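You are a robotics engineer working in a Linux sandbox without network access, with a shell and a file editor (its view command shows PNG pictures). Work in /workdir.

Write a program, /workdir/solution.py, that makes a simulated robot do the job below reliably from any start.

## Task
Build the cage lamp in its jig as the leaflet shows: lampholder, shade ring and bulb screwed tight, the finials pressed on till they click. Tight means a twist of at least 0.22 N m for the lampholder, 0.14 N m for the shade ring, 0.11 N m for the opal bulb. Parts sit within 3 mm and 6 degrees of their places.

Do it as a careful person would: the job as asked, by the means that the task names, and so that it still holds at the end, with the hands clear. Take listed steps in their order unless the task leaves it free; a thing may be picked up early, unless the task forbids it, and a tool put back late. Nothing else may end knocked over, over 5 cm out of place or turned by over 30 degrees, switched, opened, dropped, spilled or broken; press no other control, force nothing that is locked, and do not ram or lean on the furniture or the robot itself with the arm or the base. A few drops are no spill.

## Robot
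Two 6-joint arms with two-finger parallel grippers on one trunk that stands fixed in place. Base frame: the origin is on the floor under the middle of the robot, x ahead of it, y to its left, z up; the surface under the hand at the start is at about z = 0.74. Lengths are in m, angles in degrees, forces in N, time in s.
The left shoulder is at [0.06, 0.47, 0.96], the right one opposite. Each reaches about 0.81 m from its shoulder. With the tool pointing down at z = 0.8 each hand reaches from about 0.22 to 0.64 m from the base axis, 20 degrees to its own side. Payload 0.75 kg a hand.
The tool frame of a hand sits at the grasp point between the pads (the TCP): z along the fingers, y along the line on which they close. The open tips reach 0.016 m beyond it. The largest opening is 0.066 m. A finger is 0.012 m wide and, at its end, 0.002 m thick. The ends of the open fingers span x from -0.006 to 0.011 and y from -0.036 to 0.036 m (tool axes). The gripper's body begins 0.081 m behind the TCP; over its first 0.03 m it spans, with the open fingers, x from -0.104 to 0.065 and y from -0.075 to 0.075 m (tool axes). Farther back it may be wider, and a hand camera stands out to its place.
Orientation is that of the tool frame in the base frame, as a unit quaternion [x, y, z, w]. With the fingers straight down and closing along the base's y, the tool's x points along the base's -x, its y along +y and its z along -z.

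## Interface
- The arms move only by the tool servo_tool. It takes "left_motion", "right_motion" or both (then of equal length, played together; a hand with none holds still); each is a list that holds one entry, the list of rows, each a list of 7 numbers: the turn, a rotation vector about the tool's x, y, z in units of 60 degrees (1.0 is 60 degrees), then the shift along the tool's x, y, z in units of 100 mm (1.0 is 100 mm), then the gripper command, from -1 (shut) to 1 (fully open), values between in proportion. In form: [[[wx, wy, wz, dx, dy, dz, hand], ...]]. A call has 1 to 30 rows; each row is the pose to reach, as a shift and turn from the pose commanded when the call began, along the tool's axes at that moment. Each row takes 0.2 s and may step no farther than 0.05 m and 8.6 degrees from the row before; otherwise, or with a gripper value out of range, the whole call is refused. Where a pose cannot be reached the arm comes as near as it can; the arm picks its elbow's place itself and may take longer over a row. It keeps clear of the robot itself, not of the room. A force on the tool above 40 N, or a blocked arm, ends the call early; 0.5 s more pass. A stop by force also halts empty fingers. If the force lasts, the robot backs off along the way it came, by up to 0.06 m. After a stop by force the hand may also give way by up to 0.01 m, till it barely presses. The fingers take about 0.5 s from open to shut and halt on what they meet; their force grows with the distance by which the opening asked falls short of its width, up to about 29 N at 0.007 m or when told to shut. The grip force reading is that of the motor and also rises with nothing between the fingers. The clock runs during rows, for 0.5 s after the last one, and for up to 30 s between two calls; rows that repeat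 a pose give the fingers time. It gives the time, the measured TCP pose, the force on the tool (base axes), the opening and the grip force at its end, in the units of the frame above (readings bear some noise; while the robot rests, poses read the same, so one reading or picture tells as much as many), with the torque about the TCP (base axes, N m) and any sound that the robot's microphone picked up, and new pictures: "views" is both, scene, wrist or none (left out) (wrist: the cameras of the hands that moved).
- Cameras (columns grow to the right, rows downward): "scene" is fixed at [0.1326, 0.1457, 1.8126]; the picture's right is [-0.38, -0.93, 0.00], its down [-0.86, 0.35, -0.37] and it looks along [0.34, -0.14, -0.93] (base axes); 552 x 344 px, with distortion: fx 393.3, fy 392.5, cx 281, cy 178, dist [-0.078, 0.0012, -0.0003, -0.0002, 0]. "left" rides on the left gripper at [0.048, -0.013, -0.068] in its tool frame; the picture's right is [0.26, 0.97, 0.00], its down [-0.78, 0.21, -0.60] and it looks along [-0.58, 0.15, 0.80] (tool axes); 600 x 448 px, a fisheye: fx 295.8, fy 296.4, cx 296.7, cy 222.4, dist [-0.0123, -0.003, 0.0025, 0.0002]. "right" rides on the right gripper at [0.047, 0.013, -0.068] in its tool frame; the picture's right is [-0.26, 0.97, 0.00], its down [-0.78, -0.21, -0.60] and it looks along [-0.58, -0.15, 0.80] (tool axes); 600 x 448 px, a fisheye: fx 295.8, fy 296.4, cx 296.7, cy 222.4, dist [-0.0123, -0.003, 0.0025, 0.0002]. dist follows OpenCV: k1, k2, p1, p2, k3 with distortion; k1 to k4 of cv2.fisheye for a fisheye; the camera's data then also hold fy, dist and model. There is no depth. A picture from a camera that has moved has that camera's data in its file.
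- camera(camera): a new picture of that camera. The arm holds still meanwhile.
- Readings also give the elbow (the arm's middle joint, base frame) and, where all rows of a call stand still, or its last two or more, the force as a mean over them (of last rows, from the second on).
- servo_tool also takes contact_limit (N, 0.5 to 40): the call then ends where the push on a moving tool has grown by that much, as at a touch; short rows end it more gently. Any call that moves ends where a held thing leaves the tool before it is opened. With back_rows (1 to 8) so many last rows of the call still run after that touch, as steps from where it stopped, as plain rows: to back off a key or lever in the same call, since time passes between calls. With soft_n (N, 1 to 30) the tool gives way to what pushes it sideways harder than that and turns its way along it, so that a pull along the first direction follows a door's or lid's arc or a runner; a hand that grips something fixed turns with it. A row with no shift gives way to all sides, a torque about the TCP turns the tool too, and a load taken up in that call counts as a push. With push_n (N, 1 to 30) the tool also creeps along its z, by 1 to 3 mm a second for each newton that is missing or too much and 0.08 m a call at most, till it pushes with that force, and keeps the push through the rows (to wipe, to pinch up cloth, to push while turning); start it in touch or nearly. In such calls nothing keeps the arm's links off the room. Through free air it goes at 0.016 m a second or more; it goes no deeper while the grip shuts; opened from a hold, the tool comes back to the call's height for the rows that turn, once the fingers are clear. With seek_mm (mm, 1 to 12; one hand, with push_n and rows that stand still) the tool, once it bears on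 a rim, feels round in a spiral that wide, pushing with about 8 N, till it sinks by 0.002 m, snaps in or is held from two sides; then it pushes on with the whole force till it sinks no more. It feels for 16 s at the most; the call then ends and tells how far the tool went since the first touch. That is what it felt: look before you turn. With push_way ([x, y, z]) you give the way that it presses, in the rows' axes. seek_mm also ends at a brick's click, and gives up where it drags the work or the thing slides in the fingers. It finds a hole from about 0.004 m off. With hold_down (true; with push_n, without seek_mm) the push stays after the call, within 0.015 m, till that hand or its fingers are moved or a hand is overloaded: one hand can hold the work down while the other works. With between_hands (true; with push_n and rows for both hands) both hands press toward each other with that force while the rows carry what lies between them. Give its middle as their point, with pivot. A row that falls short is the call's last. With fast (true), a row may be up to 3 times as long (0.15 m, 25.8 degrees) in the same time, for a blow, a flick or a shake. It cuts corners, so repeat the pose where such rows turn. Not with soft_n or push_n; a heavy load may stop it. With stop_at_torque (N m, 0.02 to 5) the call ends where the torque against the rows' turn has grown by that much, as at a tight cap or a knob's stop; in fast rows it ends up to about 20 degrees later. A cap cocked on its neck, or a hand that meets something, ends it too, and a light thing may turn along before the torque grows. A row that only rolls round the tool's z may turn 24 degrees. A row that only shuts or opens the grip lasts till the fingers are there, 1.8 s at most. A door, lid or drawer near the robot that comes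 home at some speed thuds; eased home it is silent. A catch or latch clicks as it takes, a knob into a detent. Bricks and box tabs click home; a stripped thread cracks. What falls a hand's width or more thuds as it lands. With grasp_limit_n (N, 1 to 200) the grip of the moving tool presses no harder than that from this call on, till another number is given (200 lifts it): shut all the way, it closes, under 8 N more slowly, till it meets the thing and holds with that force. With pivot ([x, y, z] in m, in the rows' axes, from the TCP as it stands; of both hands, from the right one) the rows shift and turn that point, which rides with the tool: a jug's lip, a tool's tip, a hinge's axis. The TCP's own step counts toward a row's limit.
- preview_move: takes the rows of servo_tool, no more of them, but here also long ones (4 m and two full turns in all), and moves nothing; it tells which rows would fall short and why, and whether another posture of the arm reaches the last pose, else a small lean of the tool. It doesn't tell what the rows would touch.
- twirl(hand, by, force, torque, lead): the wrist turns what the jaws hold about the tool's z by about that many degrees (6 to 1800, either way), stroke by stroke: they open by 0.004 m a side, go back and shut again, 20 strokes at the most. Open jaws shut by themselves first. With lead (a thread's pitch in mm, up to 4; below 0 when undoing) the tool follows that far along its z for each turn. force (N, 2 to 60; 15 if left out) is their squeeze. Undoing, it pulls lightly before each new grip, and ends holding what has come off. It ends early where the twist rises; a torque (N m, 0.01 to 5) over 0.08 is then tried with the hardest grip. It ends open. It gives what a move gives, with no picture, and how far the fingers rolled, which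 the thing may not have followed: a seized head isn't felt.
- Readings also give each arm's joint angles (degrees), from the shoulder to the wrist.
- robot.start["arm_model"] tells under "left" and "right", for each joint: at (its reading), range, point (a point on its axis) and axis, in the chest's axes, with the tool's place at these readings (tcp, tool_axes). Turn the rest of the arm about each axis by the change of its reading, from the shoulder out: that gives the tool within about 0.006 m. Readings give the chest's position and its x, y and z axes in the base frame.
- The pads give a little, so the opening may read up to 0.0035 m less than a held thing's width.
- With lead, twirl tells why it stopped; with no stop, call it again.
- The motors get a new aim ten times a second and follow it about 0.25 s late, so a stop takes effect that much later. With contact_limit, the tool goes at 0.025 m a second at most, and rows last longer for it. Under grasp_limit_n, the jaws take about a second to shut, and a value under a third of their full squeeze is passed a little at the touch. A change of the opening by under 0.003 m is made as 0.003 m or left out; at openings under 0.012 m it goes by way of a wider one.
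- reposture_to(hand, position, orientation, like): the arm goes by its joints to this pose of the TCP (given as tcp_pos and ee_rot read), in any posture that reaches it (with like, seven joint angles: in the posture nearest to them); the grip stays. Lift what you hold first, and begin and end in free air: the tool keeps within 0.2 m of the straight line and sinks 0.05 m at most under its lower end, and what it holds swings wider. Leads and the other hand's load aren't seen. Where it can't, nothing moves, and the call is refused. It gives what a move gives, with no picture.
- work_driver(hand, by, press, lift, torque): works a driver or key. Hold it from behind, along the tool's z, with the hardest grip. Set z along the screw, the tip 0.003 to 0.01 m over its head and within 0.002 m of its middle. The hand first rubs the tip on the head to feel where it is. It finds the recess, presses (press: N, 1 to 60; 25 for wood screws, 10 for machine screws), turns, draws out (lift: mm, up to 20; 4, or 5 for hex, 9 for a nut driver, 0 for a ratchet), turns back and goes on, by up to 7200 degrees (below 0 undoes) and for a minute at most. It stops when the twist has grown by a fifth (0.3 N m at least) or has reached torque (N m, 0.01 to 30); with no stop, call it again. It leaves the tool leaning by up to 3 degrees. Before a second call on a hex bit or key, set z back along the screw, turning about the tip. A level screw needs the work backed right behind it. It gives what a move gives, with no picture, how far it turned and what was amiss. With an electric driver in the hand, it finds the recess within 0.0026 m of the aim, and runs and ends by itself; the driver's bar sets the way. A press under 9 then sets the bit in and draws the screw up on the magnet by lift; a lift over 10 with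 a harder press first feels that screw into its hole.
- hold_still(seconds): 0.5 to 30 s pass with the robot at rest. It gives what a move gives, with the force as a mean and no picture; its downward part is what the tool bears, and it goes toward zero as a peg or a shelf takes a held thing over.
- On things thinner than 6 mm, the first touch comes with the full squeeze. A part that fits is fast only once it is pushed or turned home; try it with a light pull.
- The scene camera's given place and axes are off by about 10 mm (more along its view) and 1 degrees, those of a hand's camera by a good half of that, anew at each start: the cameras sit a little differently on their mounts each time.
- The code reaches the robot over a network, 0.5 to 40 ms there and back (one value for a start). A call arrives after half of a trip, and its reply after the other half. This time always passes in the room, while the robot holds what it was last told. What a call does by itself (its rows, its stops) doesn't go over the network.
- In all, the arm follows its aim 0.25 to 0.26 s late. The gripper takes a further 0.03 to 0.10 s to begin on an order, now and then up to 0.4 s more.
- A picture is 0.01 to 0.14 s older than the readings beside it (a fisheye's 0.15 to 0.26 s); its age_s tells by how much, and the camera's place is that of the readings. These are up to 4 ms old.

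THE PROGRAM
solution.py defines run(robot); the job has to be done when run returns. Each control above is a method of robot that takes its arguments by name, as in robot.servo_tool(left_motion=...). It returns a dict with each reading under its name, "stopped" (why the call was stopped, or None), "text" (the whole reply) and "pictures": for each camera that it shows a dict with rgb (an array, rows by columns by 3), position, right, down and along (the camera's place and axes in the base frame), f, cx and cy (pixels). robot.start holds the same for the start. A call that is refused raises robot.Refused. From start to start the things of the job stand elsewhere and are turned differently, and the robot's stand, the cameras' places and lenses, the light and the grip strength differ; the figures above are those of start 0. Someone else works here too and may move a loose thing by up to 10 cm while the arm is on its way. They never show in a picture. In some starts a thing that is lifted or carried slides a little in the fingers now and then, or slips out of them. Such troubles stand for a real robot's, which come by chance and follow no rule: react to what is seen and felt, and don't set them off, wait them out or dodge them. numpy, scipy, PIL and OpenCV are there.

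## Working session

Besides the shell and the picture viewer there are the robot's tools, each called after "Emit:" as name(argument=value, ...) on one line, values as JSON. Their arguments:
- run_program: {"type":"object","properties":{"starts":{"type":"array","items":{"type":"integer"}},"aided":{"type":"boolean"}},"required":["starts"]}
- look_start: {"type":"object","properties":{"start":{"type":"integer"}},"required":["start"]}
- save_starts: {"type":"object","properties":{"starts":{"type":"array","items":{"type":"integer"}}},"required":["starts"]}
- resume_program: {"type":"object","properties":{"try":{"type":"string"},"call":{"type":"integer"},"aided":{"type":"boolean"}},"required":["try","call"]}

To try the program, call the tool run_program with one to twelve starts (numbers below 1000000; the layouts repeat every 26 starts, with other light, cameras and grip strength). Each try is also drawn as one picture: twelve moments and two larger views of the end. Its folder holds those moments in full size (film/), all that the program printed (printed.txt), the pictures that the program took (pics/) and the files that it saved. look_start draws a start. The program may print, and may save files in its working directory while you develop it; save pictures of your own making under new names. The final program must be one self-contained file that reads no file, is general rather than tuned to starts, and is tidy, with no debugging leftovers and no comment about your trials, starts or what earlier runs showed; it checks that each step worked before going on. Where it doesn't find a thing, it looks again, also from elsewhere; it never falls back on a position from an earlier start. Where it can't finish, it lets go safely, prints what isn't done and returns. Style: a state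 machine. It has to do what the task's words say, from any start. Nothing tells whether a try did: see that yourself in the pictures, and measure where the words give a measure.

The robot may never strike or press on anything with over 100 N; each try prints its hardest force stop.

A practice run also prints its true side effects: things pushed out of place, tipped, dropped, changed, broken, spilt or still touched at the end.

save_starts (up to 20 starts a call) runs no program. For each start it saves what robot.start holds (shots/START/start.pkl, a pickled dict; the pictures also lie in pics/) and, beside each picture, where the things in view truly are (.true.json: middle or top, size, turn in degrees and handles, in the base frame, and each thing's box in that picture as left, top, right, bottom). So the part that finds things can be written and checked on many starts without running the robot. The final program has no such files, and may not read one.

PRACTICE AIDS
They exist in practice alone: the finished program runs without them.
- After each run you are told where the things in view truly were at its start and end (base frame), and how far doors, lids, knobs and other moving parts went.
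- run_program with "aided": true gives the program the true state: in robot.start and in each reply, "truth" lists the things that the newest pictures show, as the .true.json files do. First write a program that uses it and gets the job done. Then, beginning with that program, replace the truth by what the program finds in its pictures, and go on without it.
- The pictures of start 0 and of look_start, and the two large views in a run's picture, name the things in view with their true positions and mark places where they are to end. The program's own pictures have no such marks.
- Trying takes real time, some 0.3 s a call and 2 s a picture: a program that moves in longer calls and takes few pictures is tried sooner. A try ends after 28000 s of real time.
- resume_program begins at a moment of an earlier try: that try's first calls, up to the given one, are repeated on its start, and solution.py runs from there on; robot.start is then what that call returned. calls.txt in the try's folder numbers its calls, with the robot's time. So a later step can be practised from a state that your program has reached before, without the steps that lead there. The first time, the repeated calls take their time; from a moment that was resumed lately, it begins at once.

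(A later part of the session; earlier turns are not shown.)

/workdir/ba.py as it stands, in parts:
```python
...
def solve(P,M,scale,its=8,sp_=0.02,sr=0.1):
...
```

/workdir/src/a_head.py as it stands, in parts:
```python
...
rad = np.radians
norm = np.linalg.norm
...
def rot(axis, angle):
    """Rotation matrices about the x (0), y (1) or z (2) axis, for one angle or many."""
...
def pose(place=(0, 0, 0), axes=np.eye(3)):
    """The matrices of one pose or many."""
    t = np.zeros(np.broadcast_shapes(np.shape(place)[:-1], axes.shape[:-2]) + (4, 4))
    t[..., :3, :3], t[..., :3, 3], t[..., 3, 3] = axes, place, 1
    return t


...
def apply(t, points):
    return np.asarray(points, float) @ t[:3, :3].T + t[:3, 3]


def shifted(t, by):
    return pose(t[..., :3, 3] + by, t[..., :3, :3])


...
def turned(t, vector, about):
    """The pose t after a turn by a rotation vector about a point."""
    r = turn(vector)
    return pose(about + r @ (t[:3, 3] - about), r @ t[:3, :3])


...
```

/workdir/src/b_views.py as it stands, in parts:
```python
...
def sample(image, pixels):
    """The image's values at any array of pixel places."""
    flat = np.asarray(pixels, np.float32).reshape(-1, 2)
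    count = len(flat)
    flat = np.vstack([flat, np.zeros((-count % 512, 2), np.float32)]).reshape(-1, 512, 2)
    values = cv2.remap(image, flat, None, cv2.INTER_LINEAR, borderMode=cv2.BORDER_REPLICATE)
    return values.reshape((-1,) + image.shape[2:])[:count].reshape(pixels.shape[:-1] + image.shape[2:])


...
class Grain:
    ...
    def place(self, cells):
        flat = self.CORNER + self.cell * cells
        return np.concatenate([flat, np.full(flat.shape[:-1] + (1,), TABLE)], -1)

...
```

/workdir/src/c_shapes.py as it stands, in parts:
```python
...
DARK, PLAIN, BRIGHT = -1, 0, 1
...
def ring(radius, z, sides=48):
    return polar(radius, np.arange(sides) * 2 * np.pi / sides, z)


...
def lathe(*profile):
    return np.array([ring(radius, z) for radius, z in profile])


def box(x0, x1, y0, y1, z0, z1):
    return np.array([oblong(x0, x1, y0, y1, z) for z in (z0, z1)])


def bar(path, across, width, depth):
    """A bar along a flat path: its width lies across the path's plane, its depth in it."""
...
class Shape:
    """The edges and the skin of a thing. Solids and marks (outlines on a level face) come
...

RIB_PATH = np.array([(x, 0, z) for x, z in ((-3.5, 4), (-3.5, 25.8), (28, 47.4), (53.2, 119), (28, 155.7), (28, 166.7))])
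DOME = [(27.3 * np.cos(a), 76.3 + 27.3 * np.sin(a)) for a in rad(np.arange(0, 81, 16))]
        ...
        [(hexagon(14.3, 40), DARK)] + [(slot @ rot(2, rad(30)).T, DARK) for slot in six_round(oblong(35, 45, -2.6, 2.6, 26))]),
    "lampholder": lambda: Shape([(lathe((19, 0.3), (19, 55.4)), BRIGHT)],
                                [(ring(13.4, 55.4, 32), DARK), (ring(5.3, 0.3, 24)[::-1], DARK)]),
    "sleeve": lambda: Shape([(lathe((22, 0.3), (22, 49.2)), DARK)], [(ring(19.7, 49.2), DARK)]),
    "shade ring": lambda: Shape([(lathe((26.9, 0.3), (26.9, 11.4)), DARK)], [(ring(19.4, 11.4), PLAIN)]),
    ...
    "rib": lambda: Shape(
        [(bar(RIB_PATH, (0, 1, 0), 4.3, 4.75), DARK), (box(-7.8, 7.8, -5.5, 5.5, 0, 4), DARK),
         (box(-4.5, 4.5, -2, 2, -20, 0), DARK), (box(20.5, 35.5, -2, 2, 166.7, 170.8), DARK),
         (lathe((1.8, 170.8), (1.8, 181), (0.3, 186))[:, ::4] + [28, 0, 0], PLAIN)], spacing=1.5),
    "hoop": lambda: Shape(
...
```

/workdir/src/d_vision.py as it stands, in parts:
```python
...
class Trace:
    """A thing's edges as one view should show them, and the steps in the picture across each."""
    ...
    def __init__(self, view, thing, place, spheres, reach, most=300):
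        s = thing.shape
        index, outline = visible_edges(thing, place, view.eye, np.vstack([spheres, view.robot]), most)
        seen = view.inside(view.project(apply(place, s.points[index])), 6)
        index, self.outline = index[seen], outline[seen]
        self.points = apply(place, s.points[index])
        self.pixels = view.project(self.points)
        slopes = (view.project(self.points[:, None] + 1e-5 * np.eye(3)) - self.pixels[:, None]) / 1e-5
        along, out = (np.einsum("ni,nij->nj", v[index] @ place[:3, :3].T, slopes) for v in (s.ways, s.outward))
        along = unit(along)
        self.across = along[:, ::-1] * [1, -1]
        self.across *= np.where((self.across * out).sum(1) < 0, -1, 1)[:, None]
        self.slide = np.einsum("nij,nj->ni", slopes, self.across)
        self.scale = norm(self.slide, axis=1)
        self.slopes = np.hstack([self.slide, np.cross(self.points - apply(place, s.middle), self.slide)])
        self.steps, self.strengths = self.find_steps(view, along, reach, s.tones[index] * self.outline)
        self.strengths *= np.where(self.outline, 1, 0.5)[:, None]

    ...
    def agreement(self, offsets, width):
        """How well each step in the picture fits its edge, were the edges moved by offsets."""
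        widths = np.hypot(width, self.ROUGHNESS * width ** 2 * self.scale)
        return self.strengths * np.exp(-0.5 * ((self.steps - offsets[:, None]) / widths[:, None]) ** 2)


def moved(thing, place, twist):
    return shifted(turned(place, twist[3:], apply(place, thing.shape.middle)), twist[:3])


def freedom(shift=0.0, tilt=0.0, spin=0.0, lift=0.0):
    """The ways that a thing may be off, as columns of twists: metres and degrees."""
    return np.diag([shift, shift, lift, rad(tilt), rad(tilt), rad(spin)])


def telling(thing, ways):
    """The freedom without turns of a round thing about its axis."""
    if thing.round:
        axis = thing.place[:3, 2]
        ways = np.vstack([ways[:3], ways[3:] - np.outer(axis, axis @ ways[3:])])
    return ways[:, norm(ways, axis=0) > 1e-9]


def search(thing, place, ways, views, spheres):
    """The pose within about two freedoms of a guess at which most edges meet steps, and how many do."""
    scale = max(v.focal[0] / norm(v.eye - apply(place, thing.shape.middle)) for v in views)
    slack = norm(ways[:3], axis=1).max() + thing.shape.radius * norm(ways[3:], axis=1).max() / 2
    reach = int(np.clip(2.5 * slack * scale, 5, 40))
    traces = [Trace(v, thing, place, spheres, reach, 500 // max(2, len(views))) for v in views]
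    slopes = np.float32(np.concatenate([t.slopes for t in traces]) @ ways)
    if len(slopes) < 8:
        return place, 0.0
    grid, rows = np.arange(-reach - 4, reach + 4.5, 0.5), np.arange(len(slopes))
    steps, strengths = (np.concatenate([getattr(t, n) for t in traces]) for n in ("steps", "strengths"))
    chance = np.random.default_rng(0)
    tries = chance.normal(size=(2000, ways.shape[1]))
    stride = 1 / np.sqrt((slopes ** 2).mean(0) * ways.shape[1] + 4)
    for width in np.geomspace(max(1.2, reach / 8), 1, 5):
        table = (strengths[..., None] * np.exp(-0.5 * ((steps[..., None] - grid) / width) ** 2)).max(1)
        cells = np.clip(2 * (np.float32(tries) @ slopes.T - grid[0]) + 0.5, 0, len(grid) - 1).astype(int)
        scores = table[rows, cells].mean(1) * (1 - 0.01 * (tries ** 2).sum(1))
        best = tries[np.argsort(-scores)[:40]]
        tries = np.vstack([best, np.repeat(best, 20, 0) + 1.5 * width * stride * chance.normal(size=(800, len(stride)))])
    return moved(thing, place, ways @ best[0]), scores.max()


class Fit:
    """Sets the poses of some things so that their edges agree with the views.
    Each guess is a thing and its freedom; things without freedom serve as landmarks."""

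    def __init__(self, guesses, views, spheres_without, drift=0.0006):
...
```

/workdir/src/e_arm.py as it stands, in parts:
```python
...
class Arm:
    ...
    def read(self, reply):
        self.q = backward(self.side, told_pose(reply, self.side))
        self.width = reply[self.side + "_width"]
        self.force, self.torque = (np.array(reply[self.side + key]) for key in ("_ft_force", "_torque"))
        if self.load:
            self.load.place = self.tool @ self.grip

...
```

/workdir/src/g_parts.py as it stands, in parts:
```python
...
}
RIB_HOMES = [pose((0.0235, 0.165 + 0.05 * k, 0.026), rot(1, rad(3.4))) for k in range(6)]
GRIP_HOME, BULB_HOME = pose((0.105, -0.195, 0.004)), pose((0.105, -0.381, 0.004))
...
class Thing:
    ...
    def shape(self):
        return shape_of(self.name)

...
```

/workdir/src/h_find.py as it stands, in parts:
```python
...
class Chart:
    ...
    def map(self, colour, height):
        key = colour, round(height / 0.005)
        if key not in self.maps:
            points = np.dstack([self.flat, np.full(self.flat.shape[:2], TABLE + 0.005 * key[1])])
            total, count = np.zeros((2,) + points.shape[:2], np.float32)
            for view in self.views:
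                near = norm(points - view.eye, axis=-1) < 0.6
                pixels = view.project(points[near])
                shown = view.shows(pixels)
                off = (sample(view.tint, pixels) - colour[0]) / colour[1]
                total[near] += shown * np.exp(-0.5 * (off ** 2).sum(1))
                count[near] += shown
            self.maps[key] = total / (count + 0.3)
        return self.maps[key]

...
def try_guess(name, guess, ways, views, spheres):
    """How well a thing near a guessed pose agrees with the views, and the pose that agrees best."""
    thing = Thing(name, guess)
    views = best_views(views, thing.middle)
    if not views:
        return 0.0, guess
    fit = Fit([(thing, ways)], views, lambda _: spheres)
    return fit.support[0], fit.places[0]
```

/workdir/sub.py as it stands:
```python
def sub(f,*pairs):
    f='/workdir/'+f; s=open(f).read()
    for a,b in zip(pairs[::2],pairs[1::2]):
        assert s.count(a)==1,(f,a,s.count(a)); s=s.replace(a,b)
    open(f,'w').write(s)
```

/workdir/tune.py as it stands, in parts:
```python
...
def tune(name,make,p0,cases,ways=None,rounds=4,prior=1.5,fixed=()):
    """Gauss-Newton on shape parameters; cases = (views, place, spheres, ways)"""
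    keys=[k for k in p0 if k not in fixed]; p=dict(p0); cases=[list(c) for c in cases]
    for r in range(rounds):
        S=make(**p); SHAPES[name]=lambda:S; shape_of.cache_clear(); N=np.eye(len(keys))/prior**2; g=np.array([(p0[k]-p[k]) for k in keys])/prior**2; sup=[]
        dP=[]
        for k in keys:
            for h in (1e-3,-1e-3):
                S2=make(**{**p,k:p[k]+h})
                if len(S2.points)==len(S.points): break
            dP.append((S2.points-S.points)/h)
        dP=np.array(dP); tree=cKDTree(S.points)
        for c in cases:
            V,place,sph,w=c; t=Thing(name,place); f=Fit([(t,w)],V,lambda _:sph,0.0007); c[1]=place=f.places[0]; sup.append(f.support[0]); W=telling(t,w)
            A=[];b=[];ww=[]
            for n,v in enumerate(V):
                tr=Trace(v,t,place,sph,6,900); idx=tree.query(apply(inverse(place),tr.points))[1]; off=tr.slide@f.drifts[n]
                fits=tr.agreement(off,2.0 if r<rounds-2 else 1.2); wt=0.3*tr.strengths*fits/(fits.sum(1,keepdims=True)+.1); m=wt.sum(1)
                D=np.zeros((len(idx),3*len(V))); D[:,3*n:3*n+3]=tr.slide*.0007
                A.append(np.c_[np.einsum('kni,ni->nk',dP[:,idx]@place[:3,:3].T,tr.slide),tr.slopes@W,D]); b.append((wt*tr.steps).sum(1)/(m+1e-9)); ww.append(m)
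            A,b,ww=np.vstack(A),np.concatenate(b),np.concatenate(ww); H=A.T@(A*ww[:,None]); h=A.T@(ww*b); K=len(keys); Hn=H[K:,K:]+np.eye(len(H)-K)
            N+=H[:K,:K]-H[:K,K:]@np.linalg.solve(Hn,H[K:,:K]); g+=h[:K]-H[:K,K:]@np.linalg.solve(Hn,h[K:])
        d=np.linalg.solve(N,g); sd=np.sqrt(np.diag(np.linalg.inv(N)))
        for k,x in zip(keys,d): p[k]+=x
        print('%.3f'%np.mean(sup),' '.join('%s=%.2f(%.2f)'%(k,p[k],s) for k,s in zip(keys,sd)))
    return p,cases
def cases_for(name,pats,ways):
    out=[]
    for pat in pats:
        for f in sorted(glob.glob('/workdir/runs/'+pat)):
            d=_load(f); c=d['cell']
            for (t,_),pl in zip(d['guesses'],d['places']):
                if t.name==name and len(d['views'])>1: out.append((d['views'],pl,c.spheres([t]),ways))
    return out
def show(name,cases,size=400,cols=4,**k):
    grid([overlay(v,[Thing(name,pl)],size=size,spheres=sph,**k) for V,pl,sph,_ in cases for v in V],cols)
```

```bash
cd /workdir && cp -r src src_ctx6 && cat sub.py && python - <<'E'
from sub import sub
sub('src/c_shapes.py',
'((-3.5, 4), (-3.5, 25.8), (28, 47.4), (53.2, 119), (28, 155.7), (28, 166.7))','((0, 4.4), (0, 26.3), (31.8, 46.3), (59.9, 118.8), (35.7, 154.9), (35.7, 166.3))',
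'''        [(bar(RIB_PATH, (0, 1, 0), 4.3, 4.75), DARK), (box(-7.8, 7.8, -5.5, 5.5, 0, 4), DARK),
         (box(-4.5, 4.5, -2, 2, -20, 0), DARK), (box(20.5, 35.5, -2, 2, 166.7, 170.8), DARK),
         (lathe((1.8, 170.8), (1.8, 181), (0.3, 186))[:, ::4] + [28, 0, 0], PLAIN)], spacing=1.5),''',
'''        [(bar(RIB_PATH, (0, 1, 0), 4, 5.2), DARK), (box(-5.4, 10.8, -5.2, 5.2, 0, 4.4), DARK),
         (box(-4.7, 4.7, -1.8, 1.8, -21.4, 0), DARK), (box(28.4, 43, -2, 2, 166.3, 170.7), DARK),
         (lathe((1.7, 170.7), (1.7, 180), (0.3, 184.5))[:, ::4] + [35.7, 0, 0], PLAIN)], spacing=1.5),''',
'''    "lampholder": lambda: Shape([(lathe((19, 0.3), (19, 55.4)), BRIGHT)],
                                [(ring(13.4, 55.4, 32), DARK), (ring(5.3, 0.3, 24)[::-1], DARK)]),''',
'''    "lampholder": lambda: Shape(
        [(lathe((19, low), (19, high)), PLAIN) for low, high in ((0.3, 12), (13, 27), (28.5, 55.4))],
        [(ring(13.4, 55.4, 32), DARK), (ring(5.3, 0.3, 24)[::-1], DARK)]),''')
s=open('src/d_vision.py').read()
s=s[:s.index('def moved(')]+'''def freedom(shift=0.0, tilt=0.0, spin=0.0, lift=0.0):
    """The ways that a thing may be off, as columns of twists about its middle: metres and degrees."""
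    return np.diag([shift, shift, lift, rad(tilt), rad(tilt), rad(spin)])


def swings(thing, point, axes, angles):
    """The freedom of a thing to swing by some degrees about each of three axes through a point."""
    turns = axes.T * rad(angles)[:, None]
    return np.hstack([np.cross(turns, thing.middle - point), turns]).T


class Guess:
    """Things that move as one within the freedom of the first, and how much of each way they have used."""

    def __init__(self, things, ways=freedom()):
        if len(things) == 1 and things[0].round:
            axis = things[0].place[:3, 2]
            ways = np.vstack([ways[:3], ways[3:] - np.outer(axis, axis @ ways[3:])])
        self.things, self.pivot = things, things[0].middle
        self.ways = ways[:, norm(ways, axis=0) > 1e-9]
        self.amounts = np.zeros(self.ways.shape[1])

    @property
    def move(self):
        twist = self.ways @ self.amounts
        return shifted(turned(np.eye(4), twist[3:], self.pivot), twist[:3])

    def traces(self, view, drift, screens, reach, most):
        return [Trace(view, thing, shifted(self.move @ thing.place, drift), screens[thing], reach, most)
                for thing in self.things]

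    def slopes(self, trace):
        """How far each edge point moves across its edge in the picture with each way."""
        return np.hstack([trace.slide, np.cross(trace.points - apply(self.move, self.pivot), trace.slide)]) @ self.ways

    def search(self, views, drifts, screens):
        """Takes the amounts, up to two or three, at which most edges meet steps."""
        scale = max(view.focal[0] / norm(view.eye - self.pivot) for view in views)
        slack = norm(self.ways[:3], axis=1).max() + self.things[0].shape.radius * norm(self.ways[3:], axis=1).max() / 2
        reach = int(np.clip(2.5 * slack * scale, 5, 40))
        traces = [trace for view, drift in zip(views, drifts)
                  for trace in self.traces(view, drift, screens, reach, 500 // max(2, len(views), len(self.things)))]
        slopes = np.float32(np.concatenate([self.slopes(trace) for trace in traces]))
        if len(slopes) < 8:
            return self.amounts
        grid, rows = np.arange(-reach - 4, reach + 4.5, 0.5), np.arange(len(slopes))
        steps, strengths = (np.concatenate([getattr(t, n) for t in traces]) for n in ("steps", "strengths"))
        chance = np.random.default_rng(0)
        tries = chance.normal(size=(2000, len(self.amounts)))
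        stride = 1 / np.sqrt((slopes ** 2).mean(0) * len(self.amounts) + 4)
        for width in np.geomspace(max(1.2, reach / 8), 1, 5):
            table = (strengths[..., None] * np.exp(-0.5 * ((steps[..., None] - grid) / width) ** 2)).max(1)
            cells = np.clip(2 * (np.float32(tries) @ slopes.T - grid[0]) + 0.5, 0, len(grid) - 1).astype(int)
            scores = table[rows, cells].mean(1) - (0.003 + 0.6 / len(slopes)) * (tries ** 2).sum(1)
            best = tries[np.argsort(-scores)[:40]]
            spread = 1.5 * width * stride * chance.normal(size=(800, len(stride)))
            tries = np.vstack([best, np.repeat(best, 20, 0) + spread])
        self.amounts = best[0]
        return self.amounts


class Fit:
    """Sets the poses of some things so that their edges agree with the views. Each view may have
    drifted a little, which the landmarks among the things tell."""

    def __init__(self, guesses, views, spheres_without, drift=0.0006, landmarks=()):
        self.guesses, self.views, self.drift = guesses, views, drift
        self.screens = {thing: spheres_without(thing) for guess in guesses for thing in guess.things}
        self.drifts = np.zeros((len(views), 3))
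        for k, view in enumerate(views if landmarks else ()):
            self.drifts[k] = drift * Guess(landmarks, freedom(drift, lift=drift)).search([view], [0], self.screens)
        for guess in guesses:
            if guess.ways.size:
                guess.search(views, self.drifts, self.screens)
        for _ in range(2):
            self.refine()
        self.places = {thing: guess.move @ thing.place for guess in guesses for thing in guess.things}

    def refine(self):
        state = np.concatenate([guess.amounts for guess in self.guesses] + [self.drifts.ravel() / self.drift])
        ends = np.cumsum([0] + [len(guess.amounts) for guess in self.guesses] + [3] * len(self.views))
        blocks = []
        for k, guess in enumerate(self.guesses):
            for n, (view, drift) in enumerate(zip(self.views, self.drifts), len(self.guesses)):
                reach = int(np.clip(0.003 * view.focal[0] / norm(view.eye - guess.pivot), 6, 14))
                for thing, trace in zip(guess.things, guess.traces(view, drift, self.screens, reach, 300)):
                    slopes = np.zeros((len(trace.points), len(state)))
                    slopes[:, ends[k]:ends[k + 1]] = guess.slopes(trace)
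                    slopes[:, ends[n]:ends[n + 1]] = trace.slide * self.drift
                    blocks.append((thing, trace, slopes))
        change = np.zeros(len(state))
        for width in (2, 2, 1.5, 1.2, 1, 0.8, 0.8, 0.8):
            normal, pull = np.eye(len(state)), -state
            for _, trace, slopes in blocks:
                fits = trace.agreement(slopes @ change, width)
                weights = 0.4 * trace.strengths * fits / (fits.sum(1, keepdims=True) + 0.1)
                weights /= 1 + (trace.ROUGHNESS * trace.scale[:, None]) ** 2
                normal += slopes.T @ (slopes * weights.sum(1)[:, None])
                pull += slopes.T @ (weights * trace.steps).sum(1)
            change = np.linalg.solve(normal, pull)
        for k, guess in enumerate(self.guesses):
            guess.amounts = (state + change)[ends[k]:ends[k + 1]]
        self.drifts = (state + change)[ends[len(self.guesses)]:].reshape(-1, 3) * self.drift
        self.seen, met = Counter(), Counter()
        for thing, trace, slopes in blocks:
            self.seen[thing] += trace.outline.sum()
            met[thing] += trace.agreement(slopes @ change, 1.2).max(1)[trace.outline].sum()
        self.support = {thing: met[thing] / (count + 3) for thing, count in self.seen.items()}
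'''
open('src/d_vision.py','w').write(s)
sub('src/d_vision.py','''        self.slopes = np.hstack([self.slide, np.cross(self.points - apply(place, s.middle), self.slide)])
''','')
sub('src/h_find.py','''    fit = Fit([(thing, ways)], views, lambda _: spheres)
    return fit.support[0], fit.places[0]''','''    fit = Fit([Guess([thing], ways)], views, lambda _: spheres)
    return fit.support[thing], fit.places[thing]''',
'''                near = norm(points - view.eye, axis=-1) < 0.6
''','''                near = norm(points - view.eye, axis=-1) < 0.6
''')
sub('src/b_views.py','''np.zeros((-count % 512, 2), np.float32)]).reshape(-1, 512, 2)''','''np.zeros((512 - count % 512, 2), np.float32)]).reshape(-1, 512, 2)''')
sub('src/g_parts.py','pose((0.0235, 0.165 + 0.05 * k, 0.026), rot(1, rad(3.4)))','pose((0.0198, 0.165 + 0.05 * k, 0.026), rot(1, rad(2.85)))')
sub('tune.py','f=Fit([(t,w)],V,lambda _:sph,0.0007); c[1]=place=f.places[0]; sup.append(f.support[0]); W=telling(t,w)','f=Fit([Guess([t],w)],V,lambda _:sph,0.0007); c[1]=t.place=place=f.places[t]; sup.append(f.support[t]); G=Guess([t],w)','tr.slopes@W','G.slopes(tr)')
E
export OMP_NUM_THREADS=1; cat > t.py <<'E'
from tune import *
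def make(r,z0,a,b,c,d,top,ri):
    return Shape([(lathe((r, low), (r, high)), PLAIN) for low, high in ((z0, a), (b, c), (d, top))],[(ring(ri, top, 32), DARK), (ring(5.3, z0, 24)[::-1], DARK)])
C=cases_for('lampholder',['014_start*/fit/*lampholder*','011_start*/fit/*lampholder*'],freedom(.001,1,0,.001))
print(len(C)); C=C[:14]
p,C=tune('lampholder',make,dict(r=19,z0=.3,a=12,b=13,c=27,d=28.5,top=55.4,ri=13.4),C,rounds=5,prior=2,fixed=('z0',))
show('lampholder',[C[k] for k in (0,1,2,5)],size=380,gamma=1.2)
E
python t.py | tail -3
```

```text
def sub(f,*pairs):
    f='/workdir/'+f; s=open(f).read()
    for a,b in zip(pairs[::2],pairs[1::2]):
        assert s.count(a)==1,(f,a,s.count(a)); s=s.replace(a,b)
    open(f,'w').write(s)
0.726 r=19.07(0.04) a=15.59(0.11) b=15.61(0.09) c=29.41(0.11) d=29.71(0.09) top=56.16(0.11) ri=13.40(0.06)
0.724 r=19.09(0.04) a=15.54(0.11) b=15.54(0.09) c=29.52(0.11) d=29.65(0.09) top=56.12(0.11) ri=13.38(0.06)
0.726 r=19.10(0.04) a=15.52(0.11) b=15.49(0.09) c=29.58(0.11) d=29.63(0.09) top=56.11(0.11) ri=13.37(0.06)
```

View /workdir/v/a.png

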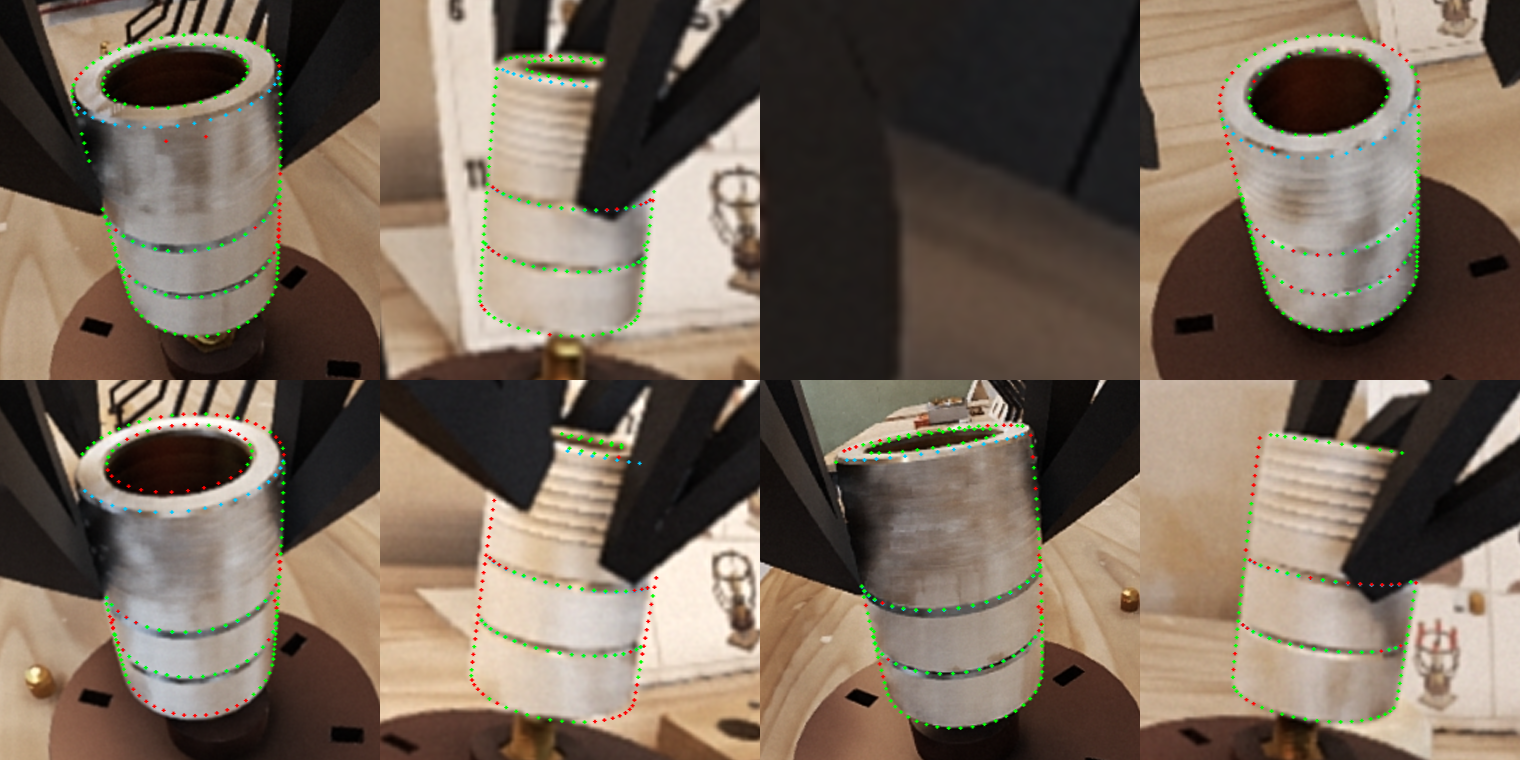

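```bash
cd /workdir; ls; wc -l src/*.py
```

```text
__pycache__
ba.py
ba2.py
cal0.pkl
cfg.json
crop.py
dev.py
exp
free.pkl
geo.py
ins.py
kfit.py
m.pkl
mk.sh
mkdev.sh
mock.py
mont.py
pics
rep.py
runs
shapes_try.py
shots
showfit.py
solution.py
src
src_ctx6
start0
sub.py
t.py
tab.py
tt.py
tune.py
v
x.pkl
x0.pkl
  155 src/a_head.py
  227 src/b_views.py
  166 src/c_shapes.py
  182 src/d_vision.py
  161 src/e_arm.py
  177 src/f_plan.py
   80 src/g_parts.py
   97 src/h_find.py
  230 src/i_carry.py
  168 src/j_cell.py
  237 src/k_job.py
 1880 total
```

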